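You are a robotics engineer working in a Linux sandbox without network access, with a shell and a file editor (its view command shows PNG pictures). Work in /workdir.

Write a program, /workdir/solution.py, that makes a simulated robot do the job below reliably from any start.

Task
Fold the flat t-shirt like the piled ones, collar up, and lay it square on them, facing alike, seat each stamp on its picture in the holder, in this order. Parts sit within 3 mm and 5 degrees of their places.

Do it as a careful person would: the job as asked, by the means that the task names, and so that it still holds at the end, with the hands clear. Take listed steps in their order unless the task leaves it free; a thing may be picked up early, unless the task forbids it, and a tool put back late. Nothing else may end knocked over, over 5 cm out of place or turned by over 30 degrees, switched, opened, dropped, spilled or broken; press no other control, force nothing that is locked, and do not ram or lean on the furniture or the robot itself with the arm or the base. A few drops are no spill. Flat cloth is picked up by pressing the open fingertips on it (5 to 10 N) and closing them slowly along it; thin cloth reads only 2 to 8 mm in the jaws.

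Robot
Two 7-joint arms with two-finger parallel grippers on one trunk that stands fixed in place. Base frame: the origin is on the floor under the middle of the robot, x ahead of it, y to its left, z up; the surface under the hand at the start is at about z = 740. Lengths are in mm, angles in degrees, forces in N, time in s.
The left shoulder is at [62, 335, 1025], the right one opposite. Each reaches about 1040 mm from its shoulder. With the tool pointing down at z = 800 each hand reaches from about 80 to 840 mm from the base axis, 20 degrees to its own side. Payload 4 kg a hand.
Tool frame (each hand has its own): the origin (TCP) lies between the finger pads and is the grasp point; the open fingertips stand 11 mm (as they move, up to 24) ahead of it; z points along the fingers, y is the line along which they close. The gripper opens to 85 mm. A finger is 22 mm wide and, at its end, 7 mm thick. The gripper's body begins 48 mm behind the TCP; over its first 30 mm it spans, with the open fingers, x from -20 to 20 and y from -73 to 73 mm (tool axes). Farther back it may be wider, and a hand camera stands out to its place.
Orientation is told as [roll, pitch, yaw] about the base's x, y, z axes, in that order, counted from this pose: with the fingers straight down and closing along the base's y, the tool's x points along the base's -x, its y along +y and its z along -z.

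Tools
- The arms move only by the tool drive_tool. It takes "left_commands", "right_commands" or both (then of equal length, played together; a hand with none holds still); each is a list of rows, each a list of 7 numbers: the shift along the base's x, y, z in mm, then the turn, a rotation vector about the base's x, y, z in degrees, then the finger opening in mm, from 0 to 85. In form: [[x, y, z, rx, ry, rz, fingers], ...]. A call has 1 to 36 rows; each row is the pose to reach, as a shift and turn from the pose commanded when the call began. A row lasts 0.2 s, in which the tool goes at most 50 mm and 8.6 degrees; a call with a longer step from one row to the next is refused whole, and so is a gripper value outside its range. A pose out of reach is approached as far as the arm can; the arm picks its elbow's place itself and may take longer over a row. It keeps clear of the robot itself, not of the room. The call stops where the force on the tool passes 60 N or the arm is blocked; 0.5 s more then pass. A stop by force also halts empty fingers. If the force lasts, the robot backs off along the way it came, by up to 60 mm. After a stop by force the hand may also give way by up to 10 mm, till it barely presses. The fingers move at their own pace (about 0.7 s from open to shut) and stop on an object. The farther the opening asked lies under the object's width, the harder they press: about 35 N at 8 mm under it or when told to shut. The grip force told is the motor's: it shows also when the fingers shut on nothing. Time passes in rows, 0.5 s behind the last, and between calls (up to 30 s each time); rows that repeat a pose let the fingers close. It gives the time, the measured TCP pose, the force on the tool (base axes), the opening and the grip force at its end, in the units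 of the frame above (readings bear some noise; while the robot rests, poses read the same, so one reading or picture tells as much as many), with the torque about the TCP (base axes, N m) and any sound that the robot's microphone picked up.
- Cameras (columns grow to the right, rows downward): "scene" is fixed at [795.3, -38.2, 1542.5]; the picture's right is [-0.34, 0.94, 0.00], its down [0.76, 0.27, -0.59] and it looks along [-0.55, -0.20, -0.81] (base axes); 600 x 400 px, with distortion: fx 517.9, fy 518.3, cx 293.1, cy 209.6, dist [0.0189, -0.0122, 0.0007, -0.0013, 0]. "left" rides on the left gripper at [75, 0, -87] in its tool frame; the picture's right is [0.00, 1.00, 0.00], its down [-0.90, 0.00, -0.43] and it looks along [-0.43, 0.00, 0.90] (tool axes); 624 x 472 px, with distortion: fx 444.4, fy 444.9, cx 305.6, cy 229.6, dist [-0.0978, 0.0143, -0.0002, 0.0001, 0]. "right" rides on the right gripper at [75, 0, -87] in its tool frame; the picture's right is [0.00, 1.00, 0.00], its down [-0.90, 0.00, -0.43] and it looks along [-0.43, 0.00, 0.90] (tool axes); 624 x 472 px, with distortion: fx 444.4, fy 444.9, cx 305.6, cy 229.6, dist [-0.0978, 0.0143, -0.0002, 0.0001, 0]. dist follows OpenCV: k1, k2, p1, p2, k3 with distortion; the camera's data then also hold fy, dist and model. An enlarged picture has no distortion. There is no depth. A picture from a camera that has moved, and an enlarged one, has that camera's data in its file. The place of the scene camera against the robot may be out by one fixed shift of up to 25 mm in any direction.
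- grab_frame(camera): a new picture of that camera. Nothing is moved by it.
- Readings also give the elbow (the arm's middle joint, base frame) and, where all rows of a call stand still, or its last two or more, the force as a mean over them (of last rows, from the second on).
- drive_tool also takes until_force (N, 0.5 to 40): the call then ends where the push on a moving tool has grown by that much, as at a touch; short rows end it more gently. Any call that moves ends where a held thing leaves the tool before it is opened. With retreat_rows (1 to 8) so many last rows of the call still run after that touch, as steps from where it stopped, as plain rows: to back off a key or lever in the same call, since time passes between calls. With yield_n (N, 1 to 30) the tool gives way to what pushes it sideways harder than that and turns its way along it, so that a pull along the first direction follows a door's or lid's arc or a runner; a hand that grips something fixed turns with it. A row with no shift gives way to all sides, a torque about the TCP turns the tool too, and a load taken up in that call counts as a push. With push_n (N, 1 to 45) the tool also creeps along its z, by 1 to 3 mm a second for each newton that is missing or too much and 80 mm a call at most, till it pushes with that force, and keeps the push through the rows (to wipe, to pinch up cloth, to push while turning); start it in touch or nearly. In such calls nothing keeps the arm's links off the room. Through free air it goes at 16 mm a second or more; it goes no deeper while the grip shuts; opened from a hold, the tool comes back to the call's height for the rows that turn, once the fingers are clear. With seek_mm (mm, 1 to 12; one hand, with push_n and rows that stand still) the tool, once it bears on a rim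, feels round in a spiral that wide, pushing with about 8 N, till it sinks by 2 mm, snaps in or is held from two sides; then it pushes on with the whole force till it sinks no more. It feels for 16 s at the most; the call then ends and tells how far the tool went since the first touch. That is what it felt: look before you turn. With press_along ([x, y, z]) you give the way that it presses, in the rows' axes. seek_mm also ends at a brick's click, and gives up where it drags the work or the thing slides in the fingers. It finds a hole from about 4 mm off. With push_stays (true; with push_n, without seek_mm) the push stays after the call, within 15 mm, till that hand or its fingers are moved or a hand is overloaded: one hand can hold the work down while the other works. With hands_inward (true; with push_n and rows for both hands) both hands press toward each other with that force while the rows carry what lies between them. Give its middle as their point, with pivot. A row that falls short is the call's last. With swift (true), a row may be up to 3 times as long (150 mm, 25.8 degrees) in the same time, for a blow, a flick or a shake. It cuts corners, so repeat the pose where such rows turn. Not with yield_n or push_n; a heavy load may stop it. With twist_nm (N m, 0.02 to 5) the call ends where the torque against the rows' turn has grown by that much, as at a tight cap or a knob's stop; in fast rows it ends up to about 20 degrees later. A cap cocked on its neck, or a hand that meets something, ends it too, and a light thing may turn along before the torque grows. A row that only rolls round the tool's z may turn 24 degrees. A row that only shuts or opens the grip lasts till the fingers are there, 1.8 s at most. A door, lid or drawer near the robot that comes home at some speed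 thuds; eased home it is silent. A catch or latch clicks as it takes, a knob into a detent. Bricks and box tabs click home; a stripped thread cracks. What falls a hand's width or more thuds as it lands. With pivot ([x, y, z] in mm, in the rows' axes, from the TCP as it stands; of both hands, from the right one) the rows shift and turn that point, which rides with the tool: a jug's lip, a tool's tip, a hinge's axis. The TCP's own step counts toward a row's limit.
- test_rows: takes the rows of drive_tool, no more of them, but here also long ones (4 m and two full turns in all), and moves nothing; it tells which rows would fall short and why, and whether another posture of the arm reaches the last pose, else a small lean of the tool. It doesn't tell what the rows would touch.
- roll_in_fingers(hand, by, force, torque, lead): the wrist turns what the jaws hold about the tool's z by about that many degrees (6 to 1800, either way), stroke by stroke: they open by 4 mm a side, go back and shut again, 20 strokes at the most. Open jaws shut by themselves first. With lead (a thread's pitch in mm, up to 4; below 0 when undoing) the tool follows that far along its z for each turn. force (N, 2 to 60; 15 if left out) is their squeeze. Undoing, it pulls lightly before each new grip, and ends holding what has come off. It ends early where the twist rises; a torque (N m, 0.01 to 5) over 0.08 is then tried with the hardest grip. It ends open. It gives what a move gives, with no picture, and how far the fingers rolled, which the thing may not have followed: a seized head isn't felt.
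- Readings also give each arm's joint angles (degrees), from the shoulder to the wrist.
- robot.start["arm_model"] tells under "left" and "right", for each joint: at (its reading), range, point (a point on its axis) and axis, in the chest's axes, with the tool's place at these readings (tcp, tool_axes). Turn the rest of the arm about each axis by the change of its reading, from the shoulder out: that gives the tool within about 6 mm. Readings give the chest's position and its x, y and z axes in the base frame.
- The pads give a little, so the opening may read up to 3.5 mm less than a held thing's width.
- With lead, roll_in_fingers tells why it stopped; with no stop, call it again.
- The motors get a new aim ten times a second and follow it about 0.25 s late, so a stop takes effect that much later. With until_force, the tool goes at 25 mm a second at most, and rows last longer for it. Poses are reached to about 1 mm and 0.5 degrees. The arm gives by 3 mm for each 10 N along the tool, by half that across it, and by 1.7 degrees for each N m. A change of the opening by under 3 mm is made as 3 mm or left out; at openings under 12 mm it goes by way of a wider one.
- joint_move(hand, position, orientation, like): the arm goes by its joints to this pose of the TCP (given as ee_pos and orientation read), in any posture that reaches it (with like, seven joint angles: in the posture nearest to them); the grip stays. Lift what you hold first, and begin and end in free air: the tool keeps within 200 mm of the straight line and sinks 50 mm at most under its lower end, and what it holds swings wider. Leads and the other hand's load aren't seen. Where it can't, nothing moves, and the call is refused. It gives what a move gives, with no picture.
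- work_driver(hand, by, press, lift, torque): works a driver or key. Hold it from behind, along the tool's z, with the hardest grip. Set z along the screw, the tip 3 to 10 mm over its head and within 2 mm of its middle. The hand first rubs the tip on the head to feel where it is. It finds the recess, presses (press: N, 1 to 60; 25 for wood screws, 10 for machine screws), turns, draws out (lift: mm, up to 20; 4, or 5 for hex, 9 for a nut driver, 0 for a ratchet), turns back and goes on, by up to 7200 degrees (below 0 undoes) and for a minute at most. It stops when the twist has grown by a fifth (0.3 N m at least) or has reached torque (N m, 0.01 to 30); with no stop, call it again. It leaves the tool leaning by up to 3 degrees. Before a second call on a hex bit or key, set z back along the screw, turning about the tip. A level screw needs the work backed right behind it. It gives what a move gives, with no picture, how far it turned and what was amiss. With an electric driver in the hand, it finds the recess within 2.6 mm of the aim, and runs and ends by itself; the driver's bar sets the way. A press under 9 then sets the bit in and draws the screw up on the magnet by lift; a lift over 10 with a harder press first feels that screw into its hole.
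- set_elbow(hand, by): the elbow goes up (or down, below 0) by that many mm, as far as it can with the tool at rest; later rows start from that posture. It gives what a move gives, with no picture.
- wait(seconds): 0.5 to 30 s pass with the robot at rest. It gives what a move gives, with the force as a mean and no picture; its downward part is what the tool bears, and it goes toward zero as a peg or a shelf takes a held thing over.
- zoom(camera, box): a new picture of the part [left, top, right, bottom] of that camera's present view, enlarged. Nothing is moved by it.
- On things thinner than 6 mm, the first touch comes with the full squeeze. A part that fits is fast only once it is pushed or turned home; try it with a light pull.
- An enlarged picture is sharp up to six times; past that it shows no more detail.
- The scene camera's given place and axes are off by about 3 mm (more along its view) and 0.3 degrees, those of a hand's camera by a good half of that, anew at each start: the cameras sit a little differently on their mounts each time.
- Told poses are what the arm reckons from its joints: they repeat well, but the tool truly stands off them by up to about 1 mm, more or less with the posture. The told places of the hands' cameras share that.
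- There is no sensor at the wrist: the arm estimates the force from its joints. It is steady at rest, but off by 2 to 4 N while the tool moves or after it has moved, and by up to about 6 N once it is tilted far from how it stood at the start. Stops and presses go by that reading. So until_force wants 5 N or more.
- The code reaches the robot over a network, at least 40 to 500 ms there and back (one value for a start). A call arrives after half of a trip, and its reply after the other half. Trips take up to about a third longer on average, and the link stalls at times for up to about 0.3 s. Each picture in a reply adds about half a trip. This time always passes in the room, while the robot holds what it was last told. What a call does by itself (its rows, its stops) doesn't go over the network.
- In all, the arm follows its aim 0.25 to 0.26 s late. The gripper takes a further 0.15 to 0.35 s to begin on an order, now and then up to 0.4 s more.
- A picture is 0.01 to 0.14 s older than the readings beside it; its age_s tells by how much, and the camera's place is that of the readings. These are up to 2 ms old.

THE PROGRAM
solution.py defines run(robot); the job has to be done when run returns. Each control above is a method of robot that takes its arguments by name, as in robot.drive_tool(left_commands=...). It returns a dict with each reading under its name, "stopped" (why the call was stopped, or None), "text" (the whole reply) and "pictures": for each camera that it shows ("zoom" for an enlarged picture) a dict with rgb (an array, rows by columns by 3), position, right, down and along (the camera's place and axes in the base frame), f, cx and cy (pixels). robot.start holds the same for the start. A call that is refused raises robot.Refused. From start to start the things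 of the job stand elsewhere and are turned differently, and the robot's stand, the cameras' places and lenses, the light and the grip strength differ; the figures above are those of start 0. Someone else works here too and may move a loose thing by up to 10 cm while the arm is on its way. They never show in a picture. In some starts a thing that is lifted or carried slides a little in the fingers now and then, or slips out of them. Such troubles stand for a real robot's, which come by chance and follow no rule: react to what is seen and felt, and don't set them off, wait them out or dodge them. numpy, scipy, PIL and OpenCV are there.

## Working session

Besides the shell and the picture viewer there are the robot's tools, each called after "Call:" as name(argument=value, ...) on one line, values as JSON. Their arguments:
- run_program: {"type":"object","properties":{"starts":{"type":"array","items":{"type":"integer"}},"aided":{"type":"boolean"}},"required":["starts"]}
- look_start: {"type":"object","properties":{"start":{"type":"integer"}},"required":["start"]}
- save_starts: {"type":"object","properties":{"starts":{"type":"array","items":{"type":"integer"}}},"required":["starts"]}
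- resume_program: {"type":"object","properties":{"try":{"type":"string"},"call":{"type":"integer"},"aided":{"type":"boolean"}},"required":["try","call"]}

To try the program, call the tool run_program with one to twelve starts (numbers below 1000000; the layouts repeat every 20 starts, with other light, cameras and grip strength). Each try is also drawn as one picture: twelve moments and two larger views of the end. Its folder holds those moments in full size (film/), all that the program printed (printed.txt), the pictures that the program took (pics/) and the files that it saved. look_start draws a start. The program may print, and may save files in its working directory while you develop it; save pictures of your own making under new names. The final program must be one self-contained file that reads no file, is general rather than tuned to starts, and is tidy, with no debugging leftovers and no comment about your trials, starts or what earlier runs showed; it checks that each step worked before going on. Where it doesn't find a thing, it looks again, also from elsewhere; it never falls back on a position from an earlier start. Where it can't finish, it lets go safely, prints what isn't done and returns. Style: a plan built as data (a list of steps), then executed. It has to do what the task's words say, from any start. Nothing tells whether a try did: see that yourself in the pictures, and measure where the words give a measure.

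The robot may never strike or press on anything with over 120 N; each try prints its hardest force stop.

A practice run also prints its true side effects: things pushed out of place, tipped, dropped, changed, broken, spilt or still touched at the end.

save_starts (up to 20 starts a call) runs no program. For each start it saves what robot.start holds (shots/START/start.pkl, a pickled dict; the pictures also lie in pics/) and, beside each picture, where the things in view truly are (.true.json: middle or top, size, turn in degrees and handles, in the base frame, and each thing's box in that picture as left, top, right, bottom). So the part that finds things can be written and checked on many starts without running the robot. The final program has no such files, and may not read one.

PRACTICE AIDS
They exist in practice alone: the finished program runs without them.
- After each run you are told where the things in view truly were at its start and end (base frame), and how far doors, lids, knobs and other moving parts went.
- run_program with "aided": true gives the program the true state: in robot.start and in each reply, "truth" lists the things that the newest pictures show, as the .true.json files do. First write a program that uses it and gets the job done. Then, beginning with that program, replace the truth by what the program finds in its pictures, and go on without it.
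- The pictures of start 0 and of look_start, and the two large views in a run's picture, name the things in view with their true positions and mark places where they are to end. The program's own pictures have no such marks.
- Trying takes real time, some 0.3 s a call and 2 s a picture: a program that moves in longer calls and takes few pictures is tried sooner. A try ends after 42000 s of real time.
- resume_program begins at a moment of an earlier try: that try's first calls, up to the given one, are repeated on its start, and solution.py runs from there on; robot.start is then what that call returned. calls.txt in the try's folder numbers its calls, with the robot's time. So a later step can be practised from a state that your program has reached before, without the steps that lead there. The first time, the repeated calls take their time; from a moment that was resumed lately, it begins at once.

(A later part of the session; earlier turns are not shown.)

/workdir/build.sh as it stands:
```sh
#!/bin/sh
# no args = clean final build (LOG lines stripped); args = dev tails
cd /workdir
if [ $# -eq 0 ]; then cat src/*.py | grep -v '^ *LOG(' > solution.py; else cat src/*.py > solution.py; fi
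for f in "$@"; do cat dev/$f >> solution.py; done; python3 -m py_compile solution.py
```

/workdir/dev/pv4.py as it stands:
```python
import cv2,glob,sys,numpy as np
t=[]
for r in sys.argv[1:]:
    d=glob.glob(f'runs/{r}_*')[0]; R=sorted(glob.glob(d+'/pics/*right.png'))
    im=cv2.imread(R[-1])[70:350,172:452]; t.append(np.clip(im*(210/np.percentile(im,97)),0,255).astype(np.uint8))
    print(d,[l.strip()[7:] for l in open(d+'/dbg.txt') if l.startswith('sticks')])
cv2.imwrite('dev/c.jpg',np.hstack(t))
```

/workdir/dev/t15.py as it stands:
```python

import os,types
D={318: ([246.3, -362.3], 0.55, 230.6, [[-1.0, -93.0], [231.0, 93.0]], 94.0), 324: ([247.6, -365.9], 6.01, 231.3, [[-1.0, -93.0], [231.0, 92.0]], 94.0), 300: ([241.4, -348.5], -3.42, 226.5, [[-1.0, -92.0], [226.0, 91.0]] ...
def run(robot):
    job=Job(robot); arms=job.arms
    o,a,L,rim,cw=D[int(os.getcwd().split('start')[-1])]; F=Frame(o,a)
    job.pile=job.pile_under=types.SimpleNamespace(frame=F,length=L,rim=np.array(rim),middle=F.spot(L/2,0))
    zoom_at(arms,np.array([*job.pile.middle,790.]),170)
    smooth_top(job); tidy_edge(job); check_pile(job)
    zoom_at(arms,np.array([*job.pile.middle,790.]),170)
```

View /workdir/dev/c.jpg

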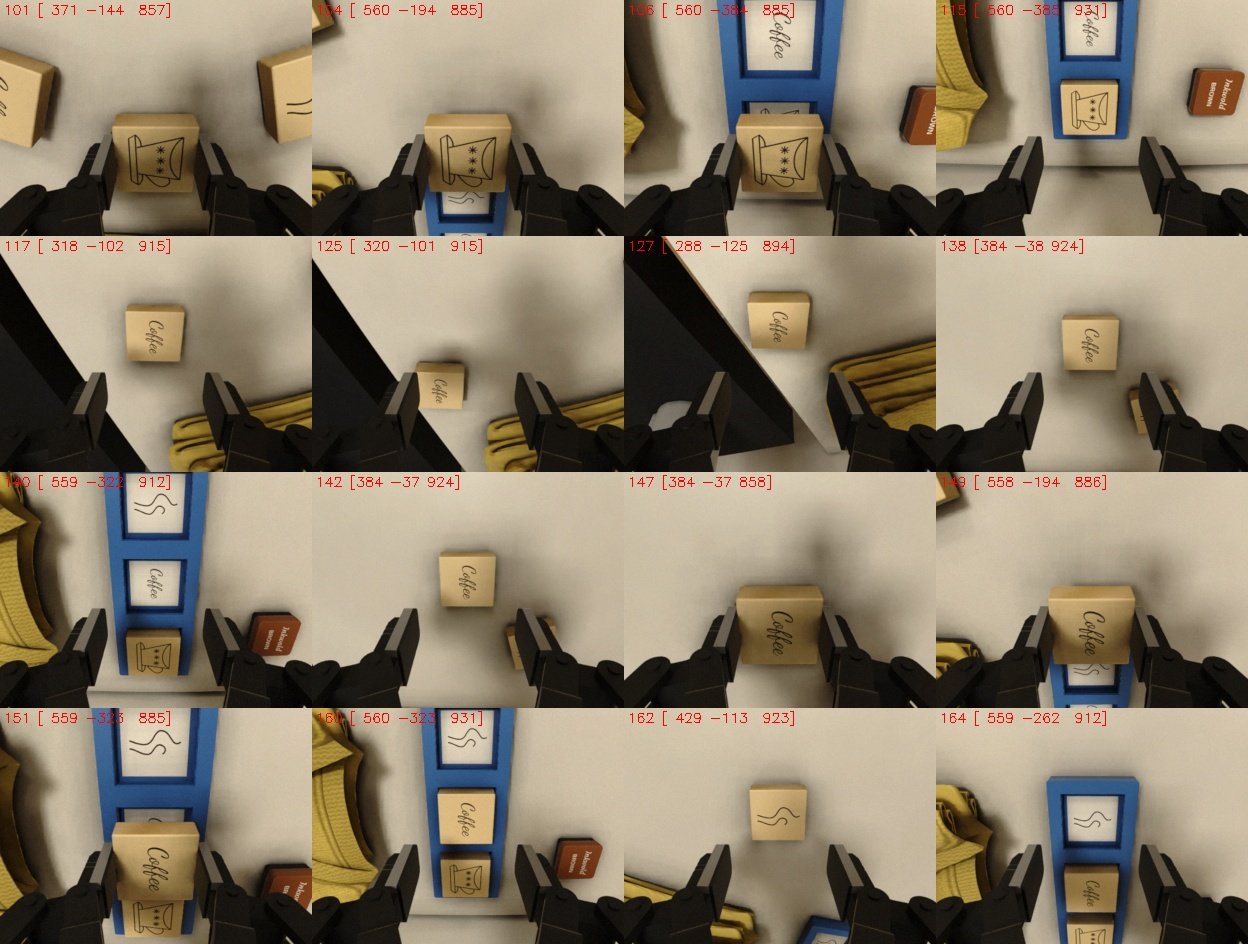

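Call:
run_program(starts=[318,324], aided=true)

```text
start 318: the program ran to its end; ended at 269 s after 151 calls; force stops 0; side effects: none; picture: runs/066_start318/film.png
truly, at the start (base frame, mm): stamped yellow t-shirt middle [493.0, 132.0, 742.0], its own corners (two of the hem, then the upper outer ends) [[257.0, 292.0, 742.0], [266.0, -41.0, 742.0], [615.0, -117.0, 743.0], [601.0, 388.0, 743.0]], the middle of its top edge [696.0, 138.0, 742.0], 100% lying open; wooden coffee stamp middle [252.0, -191.0, 749.0], turned -86.0 degrees; wooden cup stamp middle [333.0, -161.0, 749.0], turned -97.0 degrees; wooden steam stamp middle [419.0, -169.0, 749.0], turned -104.0 degrees; folded yellow t-shirt middle [353.0, -362.0, 771.0], turned -89.0 degrees; blue stamp holder middle [560.0, -350.0, 747.0], turned -90.0 degrees; folded yellow t-shirt middle [363.0, -358.0, 750.0], turned -92.0 degrees; brown ink cube middle [670.0, -400.0, 749.0], turned -90.0 degrees
truly, at the end (base frame, mm): stamped yellow t-shirt middle [356.0, -356.0, 797.0], its own corners (two of the hem, then the upper outer ends) [[454.0, -288.0, 786.0], [459.0, -384.0, 790.0], [400.0, -314.0, 808.0], [404.0, -370.0, 789.0]], the middle of its top edge [468.0, -361.0, 783.0], 25% lying open; wooden coffee stamp middle [560.0, -350.0, 757.0], turned -90.0 degrees; wooden cup stamp middle [560.0, -412.0, 757.0], turned -90.0 degrees; wooden steam stamp middle [560.0, -288.0, 757.0], turned -90.0 degrees; folded yellow t-shirt middle [353.0, -362.0, 771.0], turned -89.0 degrees; folded yellow t-shirt middle [363.0, -358.0, 750.0], turned -92.0 degrees; blue stamp holder middle [560.0, -350.0, 747.0], turned -90.0 degrees; brown ink cube middle [670.0, -400.0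, 749.0], turned -90.0 degrees
done: find the pile and the shirt
done: fold the shirt's left side under
done: fold the shirt's right side under
done: fold the shirt in half onto the pile
done: smooth the shirt
done: push in what sticks out
laid shirt: edges within 9 mm and size within 10 mm of the pile's, collar 4 mm off its middle
done: check the shirt on the pile
done: take the left hand aside
done: read the pictures in the holder
done: find the stamps
done: seat the stamp of the right pocket
done: seat the stamp of the middle pocket
done: seat the stamp of the left pocket
done: check the stamps in the holder
done: take the hands clear

start 324: the program ran to its end; ended at 287 s after 142 calls; force stops 0; side effects: none; picture: runs/066_start324/film.png
truly, at the start (base frame, mm): stamped yellow t-shirt middle [490.0, 140.0, 742.0], its own corners (two of the hem, then the upper outer ends) [[258.0, 306.0, 742.0], [259.0, -27.0, 742.0], [606.0, -112.0, 743.0], [604.0, 393.0, 743.0]], the middle of its top edge [693.0, 141.0, 742.0], 100% lying open; wooden coffee stamp middle [259.0, -128.0, 749.0], turned -92.0 degrees; wooden cup stamp middle [374.0, -185.0, 749.0], turned -91.0 degrees; wooden steam stamp middle [454.0, -160.0, 749.0], turned -83.0 degrees; blue stamp holder middle [560.0, -350.0, 747.0], turned -90.0 degrees; folded yellow t-shirt middle [359.0, -355.0, 771.0], turned -84.0 degrees; folded yellow t-shirt middle [371.0, -347.0, 750.0], turned -87.0 degrees; brown ink cube middle [670.0, -400.0, 749.0], turned -90.0 degrees
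truly, at the end (base frame, mm): stamped yellow t-shirt middle [359.0, -354.0, 798.0], its own corners (two of the hem, then the upper outer ends) [[450.0, -302.0, 791.0], [461.0, -390.0, 787.0], [398.0, -299.0, 808.0], [403.0, -388.0, 800.0]], the middle of its top edge [470.0, -352.0, 783.0], 25% lying open; wooden coffee stamp middle [561.0, -350.0, 757.0], turned -90.0 degrees; wooden cup stamp middle [561.0, -411.0, 757.0], turned -90.0 degrees; wooden steam stamp middle [560.0, -288.0, 757.0], turned -90.0 degrees; folded yellow t-shirt middle [359.0, -355.0, 771.0], turned -84.0 degrees; folded yellow t-shirt middle [371.0, -347.0, 750.0], turned -87.0 degrees; blue stamp holder middle [560.0, -350.0, 747.0], turned -90.0 degrees; brown ink cube middle [670.0, -400.0, 749.0], turned -90.0 degrees
done: find the pile and the shirt
done: fold the shirt's left side under
done: fold the shirt's right side under
done: fold the shirt in half onto the pile
done: smooth the shirt
done: push in what sticks out
laid shirt: edges within 8 mm and size within 10 mm of the pile's, collar 3 mm off its middle
done: check the shirt on the pile
done: take the left hand aside
done: read the pictures in the holder
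done: find the stamps
done: seat the stamp of the right pocket
done: seat the stamp of the middle pocket
done: seat the stamp of the left pocket
done: check the stamps in the holder
done: take the hands clear
```

```bash
cd /workdir && ./build.sh dbg.py t15.py && echo built
```

```text
built
```

Call:
resume_program(try="052_start324", call=56, aided=true)

```text
start 324: the program ran to its end; ended at 170 s after 19 calls; force stops 0; side effects: none; picture: runs/067_start324/film.png
truly, at the start (base frame, mm): stamped yellow t-shirt middle [490.0, 140.0, 742.0], its own corners (two of the hem, then the upper outer ends) [[258.0, 306.0, 742.0], [259.0, -27.0, 742.0], [606.0, -112.0, 743.0], [604.0, 393.0, 743.0]], the middle of its top edge [693.0, 141.0, 742.0], 100% lying open; wooden coffee stamp middle [259.0, -128.0, 749.0], turned -92.0 degrees; wooden cup stamp middle [374.0, -185.0, 749.0], turned -91.0 degrees; wooden steam stamp middle [454.0, -160.0, 749.0], turned -83.0 degrees; blue stamp holder middle [560.0, -350.0, 747.0], turned -90.0 degrees; folded yellow t-shirt middle [359.0, -355.0, 771.0], turned -84.0 degrees; folded yellow t-shirt middle [371.0, -347.0, 750.0], turned -87.0 degrees; brown ink cube middle [670.0, -400.0, 749.0], turned -90.0 degrees
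truly, at the end (base frame, mm): stamped yellow t-shirt middle [356.0, -352.0, 796.0], its own corners (two of the hem, then the upper outer ends) [[453.0, -276.0, 787.0], [460.0, -386.0, 785.0], [403.0, -298.0, 806.0], [408.0, -373.0, 787.0]], the middle of its top edge [460.0, -358.0, 783.0], 25% lying open; wooden coffee stamp middle [259.0, -128.0, 749.0], turned -92.0 degrees; wooden cup stamp middle [374.0, -185.0, 749.0], turned -91.0 degrees; wooden steam stamp middle [454.0, -160.0, 749.0], turned -83.0 degrees; folded yellow t-shirt middle [359.0, -355.0, 771.0], turned -84.0 degrees; folded yellow t-shirt middle [371.0, -347.0, 750.0], turned -87.0 degrees; blue stamp holder middle [560.0, -350.0, 747.0], turned -90.0 degrees; brown ink cube middle [670.0, -400.0, 749.0], turned -90.0 degrees
laid shirt: edges within 10 mm and size within 17 mm of the pile's, collar 1 mm off its middle
```

Call:
resume_program(try="052_start318", call=56, aided=true)

```text
start 318: the program ran to its end; ended at 161 s after 19 calls; force stops 0; side effects: none; picture: runs/068_start318/film.png
truly, at the start (base frame, mm): stamped yellow t-shirt middle [493.0, 132.0, 742.0], its own corners (two of the hem, then the upper outer ends) [[257.0, 292.0, 742.0], [266.0, -41.0, 742.0], [615.0, -117.0, 743.0], [601.0, 388.0, 743.0]], the middle of its top edge [696.0, 138.0, 742.0], 100% lying open; wooden coffee stamp middle [252.0, -191.0, 749.0], turned -86.0 degrees; wooden cup stamp middle [333.0, -161.0, 749.0], turned -97.0 degrees; wooden steam stamp middle [419.0, -169.0, 749.0], turned -104.0 degrees; folded yellow t-shirt middle [353.0, -362.0, 771.0], turned -89.0 degrees; blue stamp holder middle [560.0, -350.0, 747.0], turned -90.0 degrees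; folded yellow t-shirt middle [363.0, -358.0, 750.0], turned -92.0 degrees; brown ink cube middle [670.0, -400.0, 749.0], turned -90.0 degrees
truly, at the end (base frame, mm): stamped yellow t-shirt middle [354.0, -356.0, 796.0], its own corners (two of the hem, then the upper outer ends) [[462.0, -293.0, 790.0], [445.0, -399.0, 783.0], [395.0, -302.0, 797.0], [392.0, -375.0, 787.0]], the middle of its top edge [467.0, -343.0, 782.0], 25% lying open; wooden coffee stamp middle [252.0, -191.0, 749.0], turned -86.0 degrees; wooden cup stamp middle [333.0, -161.0, 749.0], turned -97.0 degrees; wooden steam stamp middle [419.0, -169.0, 749.0], turned -104.0 degrees; folded yellow t-shirt middle [353.0, -362.0, 771.0], turned -89.0 degrees; folded yellow t-shirt middle [363.0, -358.0, 750.0], turned -92.0 degrees; blue stamp holder middle [560.0, -350.0, 747.0], turned -90.0 degrees; brown ink cube middle [670.0, -400.0, 749.0], turned -90.0 degrees
laid shirt: edges within 13 mm and size within 9 mm of the pile's, collar 9 mm off its middle
```

```bash
cd /workdir && ./build.sh && cmp solution.py dev/clean_065.txt && echo "clean restored" && python3 dev/pv4.py 067 068
```

```text
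clean restored
runs/067_start324 ['pleat 0.120', 'out 9 at 198, collar -3', 'pleat 0.038']
runs/068_start318 ['pleat 0.194', 'out 9 at 190, collar 15', 'pleat 0.042']
```

View /workdir/dev/c.jpg

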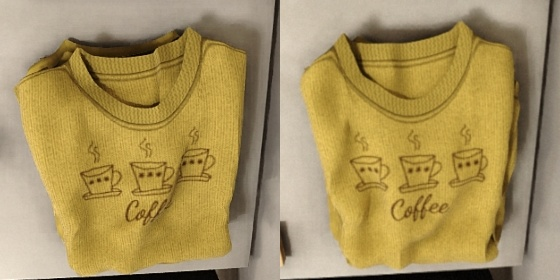

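Call:
run_program(starts=[341,342,343,344,345,346,347,348,349,350,351,352])

```text
start 341: the program ran to its end; ended at 272 s after 154 calls; force stops 0; side effects: none; picture: runs/069_start341/film.png
truly, at the start (base frame, mm): stamped yellow t-shirt middle [474.0, 112.0, 742.0], its own corners (two of the hem, then the upper outer ends) [[244.0, 281.0, 742.0], [241.0, -52.0, 742.0], [587.0, -141.0, 743.0], [591.0, 363.0, 743.0]], the middle of its top edge [677.0, 110.0, 742.0], 100% lying open; wooden coffee stamp middle [253.0, -170.0, 749.0], turned -78.0 degrees; wooden cup stamp middle [351.0, -132.0, 749.0], turned -97.0 degrees; wooden steam stamp middle [457.0, -132.0, 749.0], turned -97.0 degrees; blue stamp holder middle [560.0, -350.0, 747.0], turned -90.0 degrees; folded yellow t-shirt middle [344.0, -342.0, 771.0], turned -89.0 degrees; folded yellow t-shirt middle [354.0, -338.0, 750.0], turned -92.0 degrees; brown ink cube middle [670.0, -400.0, 749.0], turned -90.0 degrees
truly, at the end (base frame, mm): stamped yellow t-shirt middle [351.0, -337.0, 796.0], its own corners (two of the hem, then the upper outer ends) [[446.0, -283.0, 783.0], [456.0, -354.0, 785.0], [382.0, -298.0, 799.0], [389.0, -392.0, 791.0]], the middle of its top edge [463.0, -336.0, 782.0], 24% lying open; wooden coffee stamp middle [561.0, -350.0, 757.0], turned -91.0 degrees; wooden cup stamp middle [560.0, -412.0, 757.0], turned -90.0 degrees; wooden steam stamp middle [561.0, -288.0, 757.0], turned -90.0 degrees; folded yellow t-shirt middle [343.0, -343.0, 771.0], turned -89.0 degrees; folded yellow t-shirt middle [354.0, -339.0, 750.0], turned -92.0 degrees; blue stamp holder middle [561.0, -350.0, 747.0], turned -90.0 degrees; brown ink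 cube middle [670.0, -400.0, 749.0], turned -90.0 degrees
done: find the pile and the shirt
done: fold the shirt's left side under
done: fold the shirt's right side under
done: fold the shirt in half onto the pile
done: smooth the shirt
done: push in what sticks out
laid shirt: edges within 20 mm and size within 21 mm of the pile's, collar 0 mm off its middle
done: check the shirt on the pile
done: take the left hand aside
done: read the pictures in the holder
done: find the stamps
done: seat the stamp of the right pocket
done: seat the stamp of the middle pocket
done: seat the stamp of the left pocket
done: check the stamps in the holder
done: take the hands clear

start 342: the program ran to its end; ended at 269 s after 161 calls; force stops 0; side effects: none; picture: runs/069_start342/film.png
truly, at the start (base frame, mm): stamped yellow t-shirt middle [481.0, 70.0, 742.0], its own corners (two of the hem, then the upper outer ends) [[250.0, 237.0, 742.0], [250.0, -96.0, 742.0], [596.0, -182.0, 743.0], [596.0, 322.0, 743.0]], the middle of its top edge [684.0, 70.0, 742.0], 100% lying open; wooden coffee stamp middle [276.0, -163.0, 749.0], turned -91.0 degrees; wooden cup stamp middle [361.0, -183.0, 749.0], turned -90.0 degrees; wooden steam stamp middle [466.0, -166.0, 749.0], turned -100.0 degrees; folded yellow t-shirt middle [359.0, -340.0, 771.0], turned -97.0 degrees; folded yellow t-shirt middle [369.0, -344.0, 750.0], turned -100.0 degrees; blue stamp holder middle [560.0, -350.0, 747.0], turned -90.0 degrees; brown ink cube middle [670.0, -400.0, 749.0], turned -90.0 degrees
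truly, at the end (base frame, mm): stamped yellow t-shirt middle [364.0, -337.0, 796.0], its own corners (two of the hem, then the upper outer ends) [[478.0, -319.0, 789.0], [459.0, -383.0, 785.0], [410.0, -293.0, 802.0], [413.0, -365.0, 787.0]], the middle of its top edge [469.0, -342.0, 783.0], 25% lying open; wooden coffee stamp middle [561.0, -350.0, 757.0], turned -90.0 degrees; wooden cup stamp middle [560.0, -412.0, 757.0], turned -89.0 degrees; wooden steam stamp middle [561.0, -289.0, 757.0], turned -90.0 degrees; folded yellow t-shirt middle [359.0, -340.0, 771.0], turned -97.0 degrees; folded yellow t-shirt middle [369.0, -344.0, 750.0], turned -100.0 degrees; blue stamp holder middle [560.0, -350.0, 747.0], turned -90.0 degrees; brown ink cube middle [670.0, -400.0, 749.0], turned -90.0 degrees
done: find the pile and the shirt
done: fold the shirt's left side under
done: fold the shirt's right side under
done: fold the shirt in half onto the pile
done: smooth the shirt
done: push in what sticks out
laid shirt: edges within 9 mm and size within 3 mm of the pile's, collar 7 mm off its middle
not done: the shirt does not lie smooth at its collar
done: check the shirt on the pile
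done: take the left hand aside
done: read the pictures in the holder
done: find the stamps
done: seat the stamp of the right pocket
done: seat the stamp of the middle pocket
done: seat the stamp of the left pocket
done: check the stamps in the holder
done: take the hands clear

start 343: the program ran to its end; ended at 344 s after 174 calls; force stops 0; side effects: none; picture: runs/069_start343/film.png
truly, at the start (base frame, mm): stamped yellow t-shirt middle [618.0, 115.0, 742.0], its own corners (two of the hem, then the upper outer ends) [[382.0, 276.0, 742.0], [391.0, -57.0, 742.0], [739.0, -134.0, 742.0], [726.0, 371.0, 743.0]], the middle of its top edge [821.0, 121.0, 742.0], 100% lying open; wooden coffee stamp middle [372.0, -184.0, 749.0], turned -123.0 degrees; wooden cup stamp middle [460.0, -173.0, 749.0], turned -106.0 degrees; wooden steam stamp middle [550.0, -175.0, 749.0], turned -62.0 degrees; folded yellow t-shirt middle [465.0, -355.0, 771.0], turned -89.0 degrees; folded yellow t-shirt middle [475.0, -350.0, 750.0], turned -91.0 degrees; blue stamp holder middle [660.0, -350.0, 747.0], turned -90.0 degrees; brown ink cube middle [770.0, -400.0, 749.0], turned -90.0 degrees
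truly, at the end (base frame, mm): stamped yellow t-shirt middle [462.0, -352.0, 796.0], its own corners (two of the hem, then the upper outer ends) [[569.0, -299.0, 788.0], [570.0, -370.0, 790.0], [488.0, -316.0, 800.0], [508.0, -367.0, 789.0]], the middle of its top edge [574.0, -351.0, 786.0], 25% lying open; wooden coffee stamp middle [661.0, -349.0, 757.0], turned -90.0 degrees; wooden cup stamp middle [660.0, -411.0, 757.0], turned -90.0 degrees; wooden steam stamp middle [660.0, -288.0, 757.0], turned -90.0 degrees; folded yellow t-shirt middle [465.0, -355.0, 771.0], turned -89.0 degrees; folded yellow t-shirt middle [475.0, -350.0, 750.0], turned -91.0 degrees; blue stamp holder middle [660.0, -349.0, 747.0], turned -90.0 degrees
done: find the pile and the shirt
done: fold the shirt's left side under
done: fold the shirt's right side under
done: fold the shirt in half onto the pile
done: smooth the shirt
done: push in what sticks out
laid shirt: edges within 10 mm and size within 8 mm of the pile's, collar 1 mm off its middle
done: check the shirt on the pile
done: take the left hand aside
done: read the pictures in the holder
done: find the stamps
trying again: a move ended early: stopped in row 8 (right hand): the held thing left the tool; the commanded pose is now the measured one
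done: seat the stamp of the right pocket
trying again: the fingers missed the stamp
done: seat the stamp of the middle pocket
done: seat the stamp of the left pocket
done: check the stamps in the holder
done: take the hands clear

start 344: the program ran to its end; ended at 285 s after 147 calls; force stops 0; side effects: none; picture: runs/069_start344/film.png
truly, at the start (base frame, mm): stamped yellow t-shirt middle [490.0, 140.0, 742.0], its own corners (two of the hem, then the upper outer ends) [[258.0, 306.0, 742.0], [259.0, -27.0, 742.0], [606.0, -112.0, 743.0], [604.0, 393.0, 743.0]], the middle of its top edge [693.0, 141.0, 742.0], 100% lying open; wooden coffee stamp middle [259.0, -128.0, 749.0], turned -92.0 degrees; wooden cup stamp middle [373.0, -185.0, 749.0], turned -91.0 degrees; wooden steam stamp middle [453.0, -160.0, 749.0], turned -83.0 degrees; folded yellow t-shirt middle [359.0, -355.0, 771.0], turned -84.0 degrees; folded yellow t-shirt middle [371.0, -347.0, 750.0], turned -87.0 degrees; blue stamp holder middle [560.0, -350.0, 747.0], turned -90.0 degrees
truly, at the end (base frame, mm): stamped yellow t-shirt middle [362.0, -349.0, 797.0], its own corners (two of the hem, then the upper outer ends) [[449.0, -281.0, 784.0], [458.0, -355.0, 790.0], [399.0, -310.0, 801.0], [399.0, -395.0, 799.0]], the middle of its top edge [477.0, -336.0, 779.0], 25% lying open; wooden coffee stamp middle [561.0, -350.0, 757.0], turned -90.0 degrees; wooden cup stamp middle [560.0, -411.0, 757.0], turned -90.0 degrees; wooden steam stamp middle [560.0, -288.0, 757.0], turned -90.0 degrees; folded yellow t-shirt middle [359.0, -355.0, 771.0], turned -84.0 degrees; folded yellow t-shirt middle [371.0, -347.0, 750.0], turned -87.0 degrees;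 blue stamp holder middle [560.0, -350.0, 747.0], turned -90.0 degrees; brown ink cube middle [670.0, -400.0, 749.0], turned -90.0 degrees
done: find the pile and the shirt
done: fold the shirt's left side under
done: fold the shirt's right side under
done: fold the shirt in half onto the pile
done: smooth the shirt
done: push in what sticks out
laid shirt: edges within 16 mm and size within 15 mm of the pile's, collar 3 mm off its middle
done: check the shirt on the pile
done: take the left hand aside
done: read the pictures in the holder
done: find the stamps
done: seat the stamp of the right pocket
done: seat the stamp of the middle pocket
done: seat the stamp of the left pocket
done: check the stamps in the holder
done: take the hands clear

start 345: the program ran to its end; ended at 308 s after 149 calls; force stops 0; side effects: none; picture: runs/069_start345/film.png
truly, at the start (base frame, mm): stamped yellow t-shirt middle [481.0, 70.0, 742.0], its own corners (two of the hem, then the upper outer ends) [[250.0, 237.0, 742.0], [250.0, -96.0, 742.0], [596.0, -182.0, 743.0], [596.0, 322.0, 743.0]], the middle of its top edge [684.0, 70.0, 742.0], 100% lying open; wooden coffee stamp middle [275.0, -162.0, 749.0], turned -122.0 degrees; wooden cup stamp middle [366.0, -188.0, 749.0], turned -78.0 degrees; wooden steam stamp middle [437.0, -157.0, 749.0], turned -69.0 degrees; folded yellow t-shirt middle [346.0, -345.0, 771.0], turned -92.0 degrees; folded yellow t-shirt middle [356.0, -344.0, 750.0], turned -95.0 degrees; blue stamp holder middle [560.0, -350.0, 747.0], turned -90.0 degrees; brown ink cube middle [670.0, -400.0, 749.0], turned -90.0 degrees
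truly, at the end (base frame, mm): stamped yellow t-shirt middle [347.0, -342.0, 796.0], its own corners (two of the hem, then the upper outer ends) [[449.0, -313.0, 786.0], [445.0, -366.0, 792.0], [381.0, -298.0, 795.0], [390.0, -395.0, 797.0]], the middle of its top edge [457.0, -357.0, 786.0], 25% lying open; wooden coffee stamp middle [559.0, -351.0, 757.0], turned -90.0 degrees; wooden cup stamp middle [560.0, -411.0, 757.0], turned -90.0 degrees; wooden steam stamp middle [560.0, -287.0, 757.0], turned -90.0 degrees; folded yellow t-shirt middle [346.0, -345.0, 771.0], turned -92.0 degrees; folded yellow t-shirt middle [356.0, -344.0, 750.0], turned -95.0 degrees; blue stamp holder middle [560.0, -350.0, 747.0], turned -90.0 degrees; brown ink cube middle [670.0, -400.0, 749.0], turned -90.0 degrees
done: find the pile and the shirt
done: fold the shirt's left side under
done: fold the shirt's right side under
done: fold the shirt in half onto the pile
done: smooth the shirt
done: push in what sticks out
laid shirt: edges within 5 mm and size within 2 mm of the pile's, collar 4 mm off its middle
done: check the shirt on the pile
done: take the left hand aside
done: read the pictures in the holder
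done: find the stamps
done: seat the stamp of the right pocket
done: seat the stamp of the middle pocket
done: seat the stamp of the left pocket
done: check the stamps in the holder
done: take the hands clear

start 346: the program ran to its end; ended at 262 s after 142 calls; force stops 0; side effects: none; picture: runs/069_start346/film.png
truly, at the start (base frame, mm): stamped yellow t-shirt middle [591.0, 140.0, 742.0], its own corners (two of the hem, then the upper outer ends) [[370.0, 320.0, 742.0], [350.0, -13.0, 742.0], [691.0, -119.0, 743.0], [720.0, 385.0, 743.0]], the middle of its top edge [794.0, 128.0, 742.0], 100% lying open; wooden coffee stamp middle [366.0, -187.0, 749.0], turned -71.0 degrees; wooden cup stamp middle [435.0, -152.0, 749.0], turned -93.0 degrees; wooden steam stamp middle [546.0, -167.0, 749.0], turned -73.0 degrees; folded yellow t-shirt middle [457.0, -348.0, 771.0], turned -89.0 degrees; folded yellow t-shirt middle [467.0, -344.0, 750.0], turned -92.0 degrees; blue stamp holder middle [660.0, -350.0, 747.0], turned -90.0 degrees; brown ink cube middle [770.0, -400.0, 749.0], turned -90.0 degrees
truly, at the end (base frame, mm): stamped yellow t-shirt middle [459.0, -345.0, 795.0], its own corners (two of the hem, then the upper outer ends) [[562.0, -307.0, 787.0], [558.0, -362.0, 790.0], [502.0, -295.0, 795.0], [501.0, -392.0, 791.0]], the middle of its top edge [568.0, -341.0, 787.0], 25% lying open; wooden coffee stamp middle [660.0, -351.0, 757.0], turned -89.0 degrees; wooden cup stamp middle [660.0, -412.0, 757.0], turned -90.0 degrees; wooden steam stamp middle [660.0, -289.0, 757.0], turned -90.0 degrees; folded yellow t-shirt middle [457.0, -348.0, 771.0], turned -89.0 degrees; folded yellow t-shirt middle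 [467.0, -344.0, 750.0], turned -92.0 degrees; blue stamp holder middle [660.0, -350.0, 747.0], turned -90.0 degrees
done: find the pile and the shirt
done: fold the shirt's left side under
done: fold the shirt's right side under
done: fold the shirt in half onto the pile
done: smooth the shirt
done: push in what sticks out
laid shirt: edges within 13 mm and size within 8 mm of the pile's, collar 2 mm off its middle
done: check the shirt on the pile
done: take the left hand aside
done: read the pictures in the holder
done: find the stamps
done: seat the stamp of the right pocket
done: seat the stamp of the middle pocket
done: seat the stamp of the left pocket
done: check the stamps in the holder
done: take the hands clear

start 347: the program ran to its end; ended at 370 s after 181 calls; force stops 0; side effects: none; picture: runs/069_start347/film.png
truly, at the start (base frame, mm): stamped yellow t-shirt middle [516.0, 129.0, 742.0], its own corners (two of the hem, then the upper outer ends) [[276.0, 283.0, 742.0], [294.0, -49.0, 742.0], [644.0, -116.0, 743.0], [617.0, 387.0, 743.0]], the middle of its top edge [719.0, 140.0, 742.0], 100% lying open; wooden coffee stamp middle [324.0, -187.0, 749.0], turned -81.0 degrees; wooden cup stamp middle [393.0, -164.0, 749.0], turned -81.0 degrees; wooden steam stamp middle [477.0, -127.0, 749.0], turned -92.0 degrees; folded yellow t-shirt middle [390.0, -349.0, 771.0], turned -88.0 degrees; folded yellow t-shirt middle [400.0, -344.0, 750.0], turned -91.0 degrees; blue stamp holder middle [610.0, -350.0, 747.0], turned -90.0 degrees; brown ink cube middle [720.0, -400.0, 749.0], turned -90.0 degrees
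truly, at the end (base frame, mm): stamped yellow t-shirt middle [391.0, -344.0, 796.0], its own corners (two of the hem, then the upper outer ends) [[493.0, -288.0, 790.0], [494.0, -358.0, 793.0], [436.0, -289.0, 796.0], [452.0, -369.0, 800.0]], the middle of its top edge [501.0, -355.0, 792.0], 25% lying open; wooden coffee stamp middle [611.0, -350.0, 757.0], turned -90.0 degrees; wooden cup stamp middle [611.0, -412.0, 757.0], turned -90.0 degrees; wooden steam stamp middle [610.0, -287.0, 757.0], turned -90.0 degrees; folded yellow t-shirt middle [390.0, -349.0, 771.0], turned -88.0 degrees; folded yellow t-shirt middle [400.0, -344.0, 750.0], turned -91.0 degrees; blue stamp holder middle [610.0, -350.0, 747.0], turned -90.0 degrees; brown ink cube middle [720.0, -400.0, 749.0], turned -90.0 degrees
done: find the pile and the shirt
done: fold the shirt's left side under
done: fold the shirt's right side under
done: fold the shirt in half onto the pile
done: smooth the shirt
done: push in what sticks out
laid shirt: edges within 7 mm and size within 2 mm of the pile's, collar 11 mm off its middle
done: check the shirt on the pile
done: take the left hand aside
done: read the pictures in the holder
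done: find the stamps
done: seat the stamp of the right pocket
trying again: a move ended early: stopped in row 11 (right hand): the held thing left the tool; the commanded pose is now the measured one
trying again: a move ended early: stopped in row 19 (right hand): the held thing left the tool; the commanded pose is now the measured one
done: seat the stamp of the middle pocket
done: seat the stamp of the left pocket
done: check the stamps in the holder
done: take the hands clear

start 348: the program ran to its end; ended at 285 s after 149 calls; force stops 0; side effects: none; picture: runs/069_start348/film.png
truly, at the start (base frame, mm): stamped yellow t-shirt middle [481.0, 70.0, 742.0], its own corners (two of the hem, then the upper outer ends) [[249.0, 237.0, 742.0], [250.0, -96.0, 742.0], [596.0, -182.0, 743.0], [596.0, 323.0, 743.0]], the middle of its top edge [684.0, 70.0, 742.0], 100% lying open; wooden coffee stamp middle [246.0, -189.0, 749.0], turned -91.0 degrees; wooden cup stamp middle [349.0, -174.0, 749.0], turned -61.0 degrees; wooden steam stamp middle [450.0, -151.0, 749.0], turned -95.0 degrees; folded yellow t-shirt middle [358.0, -347.0, 771.0], turned -94.0 degrees; blue stamp holder middle [560.0, -350.0, 747.0], turned -90.0 degrees; folded yellow t-shirt middle [368.0, -348.0, 750.0], turned -97.0 degrees; brown ink cube middle [670.0, -400.0, 749.0], turned -90.0 degrees
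truly, at the end (base frame, mm): stamped yellow t-shirt middle [357.0, -343.0, 797.0], its own corners (two of the hem, then the upper outer ends) [[465.0, -300.0, 791.0], [453.0, -397.0, 791.0], [386.0, -323.0, 795.0], [390.0, -380.0, 791.0]], the middle of its top edge [467.0, -354.0, 783.0], 25% lying open; wooden coffee stamp middle [559.0, -350.0, 757.0], turned -90.0 degrees; wooden cup stamp middle [558.0, -412.0, 757.0], turned -90.0 degrees; wooden steam stamp middle [559.0, -288.0, 757.0], turned -90.0 degrees; folded yellow t-shirt middle [358.0, -347.0, 771.0], turned -94.0 degrees; folded yellow t-shirt middle [368.0, -348.0, 750.0], turned -97.0 degrees; blue stamp holder middle [559.0, -350.0, 747.0], turned -90.0 degrees; brown ink cube middle [670.0, -400.0, 749.0], turned -90.0 degrees
done: find the pile and the shirt
done: fold the shirt's left side under
done: fold the shirt's right side under
done: fold the shirt in half onto the pile
done: smooth the shirt
done: push in what sticks out
laid shirt: edges within 9 mm and size within 9 mm of the pile's, collar 1 mm off its middle
done: check the shirt on the pile
done: take the left hand aside
done: read the pictures in the holder
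done: find the stamps
done: seat the stamp of the right pocket
done: seat the stamp of the middle pocket
done: seat the stamp of the left pocket
done: check the stamps in the holder
done: take the hands clear

start 349: the program ran to its end; ended at 265 s after 147 calls; force stops 0; side effects: none; picture: runs/069_start349/film.png
truly, at the start (base frame, mm): stamped yellow t-shirt middle [481.0, 70.0, 742.0], its own corners (two of the hem, then the upper outer ends) [[250.0, 237.0, 742.0], [250.0, -96.0, 742.0], [596.0, -182.0, 743.0], [596.0, 322.0, 743.0]], the middle of its top edge [684.0, 70.0, 742.0], 100% lying open; wooden coffee stamp middle [274.0, -144.0, 749.0], turned -102.0 degrees; wooden cup stamp middle [348.0, -166.0, 749.0], turned -93.0 degrees; wooden steam stamp middle [461.0, -179.0, 749.0], turned -79.0 degrees; blue stamp holder middle [560.0, -350.0, 747.0], turned -90.0 degrees; folded yellow t-shirt middle [347.0, -354.0, 771.0], turned -87.0 degrees; folded yellow t-shirt middle [359.0, -348.0, 750.0], turned -89.0 degrees; brown ink cube middle [670.0, -400.0, 749.0], turned -90.0 degrees
truly, at the end (base frame, mm): stamped yellow t-shirt middle [346.0, -344.0, 796.0], its own corners (two of the hem, then the upper outer ends) [[448.0, -280.0, 792.0], [451.0, -378.0, 787.0], [366.0, -291.0, 795.0], [387.0, -378.0, 791.0]], the middle of its top edge [456.0, -333.0, 783.0], 25% lying open; wooden coffee stamp middle [561.0, -350.0, 757.0], turned -91.0 degrees; wooden cup stamp middle [560.0, -412.0, 757.0], turned -90.0 degrees; wooden steam stamp middle [560.0, -288.0, 757.0], turned -90.0 degrees; folded yellow t-shirt middle [347.0, -354.0, 771.0], turned -87.0 degrees; folded yellow t-shirt middle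 [359.0, -348.0, 750.0], turned -89.0 degrees; blue stamp holder middle [560.0, -350.0, 747.0], turned -90.0 degrees; brown ink cube middle [670.0, -400.0, 749.0], turned -90.0 degrees
done: find the pile and the shirt
done: fold the shirt's left side under
done: fold the shirt's right side under
done: fold the shirt in half onto the pile
done: smooth the shirt
done: push in what sticks out
laid shirt: edges within 9 mm and size within 16 mm of the pile's, collar 3 mm off its middle
done: check the shirt on the pile
done: take the left hand aside
done: read the pictures in the holder
done: find the stamps
done: seat the stamp of the right pocket
done: seat the stamp of the middle pocket
done: seat the stamp of the left pocket
done: check the stamps in the holder
done: take the hands clear

start 350: the program ran to its end; ended at 265 s after 157 calls; force stops 0; side effects: none; picture: runs/069_start350/film.png
truly, at the start (base frame, mm): stamped yellow t-shirt middle [581.0, 70.0, 742.0], its own corners (two of the hem, then the upper outer ends) [[350.0, 237.0, 742.0], [350.0, -96.0, 742.0], [696.0, -182.0, 743.0], [696.0, 322.0, 743.0]], the middle of its top edge [784.0, 70.0, 742.0], 100% lying open; wooden coffee stamp middle [348.0, -139.0, 749.0], turned -85.0 degrees; wooden cup stamp middle [425.0, -146.0, 749.0], turned -100.0 degrees; wooden steam stamp middle [543.0, -186.0, 749.0], turned -110.0 degrees; folded yellow t-shirt middle [447.0, -357.0, 771.0], turned -91.0 degrees; folded yellow t-shirt middle [457.0, -356.0, 750.0], turned -94.0 degrees; blue stamp holder middle [660.0, -350.0, 747.0], turned -90.0 degrees; brown ink cube middle [770.0, -400.0, 749.0], turned -90.0 degrees
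truly, at the end (base frame, mm): stamped yellow t-shirt middle [451.0, -358.0, 796.0], its own corners (two of the hem, then the upper outer ends) [[556.0, -342.0, 790.0], [547.0, -366.0, 793.0], [497.0, -306.0, 795.0], [493.0, -402.0, 795.0]], the middle of its top edge [559.0, -358.0, 793.0], 24% lying open; wooden coffee stamp middle [660.0, -351.0, 757.0], turned -90.0 degrees; wooden cup stamp middle [660.0, -413.0, 757.0], turned -90.0 degrees; wooden steam stamp middle [659.0, -288.0, 757.0], turned -90.0 degrees; folded yellow t-shirt middle [447.0, -357.0, 771.0], turned -91.0 degrees; folded yellow t-shirt middle [457.0, -356.0, 750.0], turned -94.0 degrees; blue stamp holder middle [660.0, -350.0, 747.0], turned -90.0 degrees
done: find the pile and the shirt
done: fold the shirt's left side under
done: fold the shirt's right side under
done: fold the shirt in half onto the pile
done: smooth the shirt
done: push in what sticks out
laid shirt: edges within 10 mm and size within 6 mm of the pile's, collar 6 mm off its middle
done: check the shirt on the pile
done: take the left hand aside
done: read the pictures in the holder
done: find the stamps
trying again: a move ended early: stopped in row 7 (right hand): the held thing left the tool; the commanded pose is now the measured one
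done: seat the stamp of the right pocket
done: seat the stamp of the middle pocket
done: seat the stamp of the left pocket
done: check the stamps in the holder
done: take the hands clear

start 351: the program ran to its end; ended at 356 s after 200 calls; force stops 0; side effects: none; picture: runs/069_start351/film.png
truly, at the start (base frame, mm): stamped yellow t-shirt middle [481.0, 20.0, 742.0], its own corners (two of the hem, then the upper outer ends) [[249.0, 187.0, 742.0], [250.0, -146.0, 742.0], [596.0, -232.0, 743.0], [596.0, 273.0, 743.0]], the middle of its top edge [684.0, 20.0, 742.0], 100% lying open; wooden coffee stamp middle [288.0, -182.0, 749.0], turned -112.0 degrees; wooden cup stamp middle [368.0, -222.0, 749.0], turned -92.0 degrees; wooden steam stamp middle [451.0, -185.0, 749.0], turned -74.0 degrees; blue stamp holder middle [560.0, -400.0, 747.0], turned -90.0 degrees; folded yellow t-shirt middle [355.0, -395.0, 771.0], turned -93.0 degrees; folded yellow t-shirt middle [365.0, -395.0, 750.0], turned -96.0 degrees; brown ink cube middle [670.0, -450.0, 749.0], turned -90.0 degrees
truly, at the end (base frame, mm): stamped yellow t-shirt middle [354.0, -396.0, 796.0], its own corners (two of the hem, then the upper outer ends) [[452.0, -361.0, 789.0], [460.0, -476.0, 788.0], [406.0, -342.0, 799.0], [393.0, -412.0, 791.0]], the middle of its top edge [469.0, -387.0, 798.0], 27% lying open; wooden coffee stamp middle [560.0, -399.0, 757.0], turned -90.0 degrees; wooden cup stamp middle [561.0, -461.0, 757.0], turned -89.0 degrees; wooden steam stamp middle [562.0, -338.0, 757.0], turned -90.0 degrees; folded yellow t-shirt middle [355.0, -395.0, 771.0], turned -93.0 degrees; folded yellow t-shirt middle [365.0, -395.0, 750.0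], turned -96.0 degrees; blue stamp holder middle [561.0, -400.0, 747.0], turned -90.0 degrees; brown ink cube middle [670.0, -450.0, 749.0], turned -90.0 degrees
done: find the pile and the shirt
done: fold the shirt's left side under
done: fold the shirt's right side under
done: fold the shirt in half onto the pile
done: smooth the shirt
done: push in what sticks out
laid shirt: edges within 13 mm and size within 14 mm of the pile's, collar 17 mm off its middle
done: check the shirt on the pile
done: take the left hand aside
done: read the pictures in the holder
done: find the stamps
trying again: the fingers missed the stamp
trying again: a move ended early: stopped in row 17 (right hand): the held thing left the tool; the commanded pose is now the measured one
done: seat the stamp of the right pocket
done: seat the stamp of the middle pocket
done: seat the stamp of the left pocket
done: check the stamps in the holder
done: take the hands clear

start 352: the program ran to its end; ended at 302 s after 159 calls; force stops 0; side effects: none; picture: runs/069_start352/film.png
truly, at the start (base frame, mm): stamped yellow t-shirt middle [512.0, 135.0, 742.0], its own corners (two of the hem, then the upper outer ends) [[293.0, 317.0, 742.0], [270.0, -15.0, 742.0], [609.0, -125.0, 743.0], [644.0, 378.0, 743.0]], the middle of its top edge [714.0, 120.0, 742.0], 100% lying open; wooden coffee stamp middle [266.0, -190.0, 749.0], turned -83.0 degrees; wooden cup stamp middle [365.0, -167.0, 749.0], turned -83.0 degrees; wooden steam stamp middle [444.0, -188.0, 749.0], turned -105.0 degrees; folded yellow t-shirt middle [363.0, -362.0, 771.0], turned -90.0 degrees; folded yellow t-shirt middle [373.0, -359.0, 750.0], turned -93.0 degrees; blue stamp holder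 middle [560.0, -350.0, 747.0], turned -90.0 degrees; brown ink cube middle [670.0, -400.0, 749.0], turned -90.0 degrees
truly, at the end (base frame, mm): stamped yellow t-shirt middle [361.0, -363.0, 795.0], its own corners (two of the hem, then the upper outer ends) [[461.0, -295.0, 786.0], [461.0, -390.0, 785.0], [396.0, -315.0, 795.0], [394.0, -414.0, 791.0]], the middle of its top edge [471.0, -362.0, 783.0], 25% lying open; wooden coffee stamp middle [560.0, -350.0, 757.0], turned -90.0 degrees; wooden cup stamp middle [561.0, -413.0, 757.0], turned -90.0 degrees; wooden steam stamp middle [560.0, -288.0, 757.0], turned -90.0 degrees; folded yellow t-shirt middle [363.0, -362.0, 771.0], turned -90.0 degrees; folded yellow t-shirt middle [373.0, -359.0, 750.0], turned -93.0 degrees; blue stamp holder middle [561.0, -350.0, 747.0], turned -90.0 degrees; brown ink cube middle [670.0, -400.0, 749.0], turned -90.0 degrees
done: find the pile and the shirt
done: fold the shirt's left side under
done: fold the shirt's right side under
done: fold the shirt in half onto the pile
done: smooth the shirt
done: push in what sticks out
laid shirt: edges within 8 mm and size within 10 mm of the pile's, collar 3 mm off its middle
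done: check the shirt on the pile
done: take the left hand aside
done: read the pictures in the holder
done: find the stamps
done: seat the stamp of the right pocket
done: seat the stamp of the middle pocket
done: seat the stamp of the left pocket
done: check the stamps in the holder
done: take the hands clear
```

```bash
cd /workdir && python3 dev/ev3.py 069 && python3 dev/pd.py 069
```

```text
341   looks 7 L1 84 | L  79 R  74 W 153 | flare  13  18 | max 182 min 158 len 250 | v  96  -85 u -2 20 | col   0 ang  1.3
342   looks 6 L1 89 | L  70 R  92 W 161 | flare  13  12 | max 185 min 161 len 231 | v  92  -93 u  5  9 | col   7 ang -0.9
343   looks 6 L1 85 | L  74 R  85 W 158 | flare  15   9 | max 178 min 159 len 233 | v  93  -85 u  0 10 | col  -1 ang  0.3
344   looks 7 L1 81 | L  75 R  85 W 159 | flare   7  10 | max 176 min 160 len 245 | v  92  -85 u  0 16 | col   3 ang  0.9
345   looks 6 L1 89 | L  85 R  76 W 161 | flare  12  14 | max 183 min 159 len 232 | v  90  -94 u  3  5 | col  -3 ang -2.1
346   looks 6 L1 86 | L  79 R  81 W 160 | flare  13  18 | max 187 min 161 len 234 | v  98  -89 u  5 13 | col   3 ang  0.8
347   looks 7 L1 84 | L  84 R  84 W 167 | flare  19   4 | max 184 min 162 len 229 | v  92  -92 u  4  7 | col -11 ang -0.6
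348   looks 6 L1 85 | L  77 R  84 W 162 | flare  17  17 | max 187 min 157 len 234 | v  95  -93 u -1  9 | col   1 ang -0.8
349   looks 7 L1 89 | L  75 R  88 W 163 | flare  14  14 | max 184 min 157 len 247 | v  99  -85 u -8  9 | col  -3 ang  3.0
350   looks 6 L1 84 | L  74 R  83 W 157 | flare  15   8 | max 181 min 163 len 229 | v  89  -92 u  4 11 | col   6 ang -2.2
351   looks 6 L1 86 | L  83 R  92 W 175 | flare  -8  28 | max 193 min 175 len 245 | v  94  -99 u -2 13 | col  18 ang  0.3
352   looks 6 L1 89 | L  78 R  86 W 164 | flare  14  16 | max 192 min 165 len 240 | v  97  -95 u -3  8 | col   2 ang -0.1
069 mean [ 85.8  77.6  84.1 161.7  11.9  14.1 184.4 161.4 237.5  93.9 -90.4   0.4  10.9   1.8  -0. ]
069 sd   [2.4 4.3 5.1 5.3 6.5 5.8 4.8 4.6 7.1 3.1 4.3 3.7 3.9 6.7 1.4]
12 [0.118 0.042 0.024 0.015 0.011 0.01  0.008 0.008 0.008 0.008 0.008 0.007]
```

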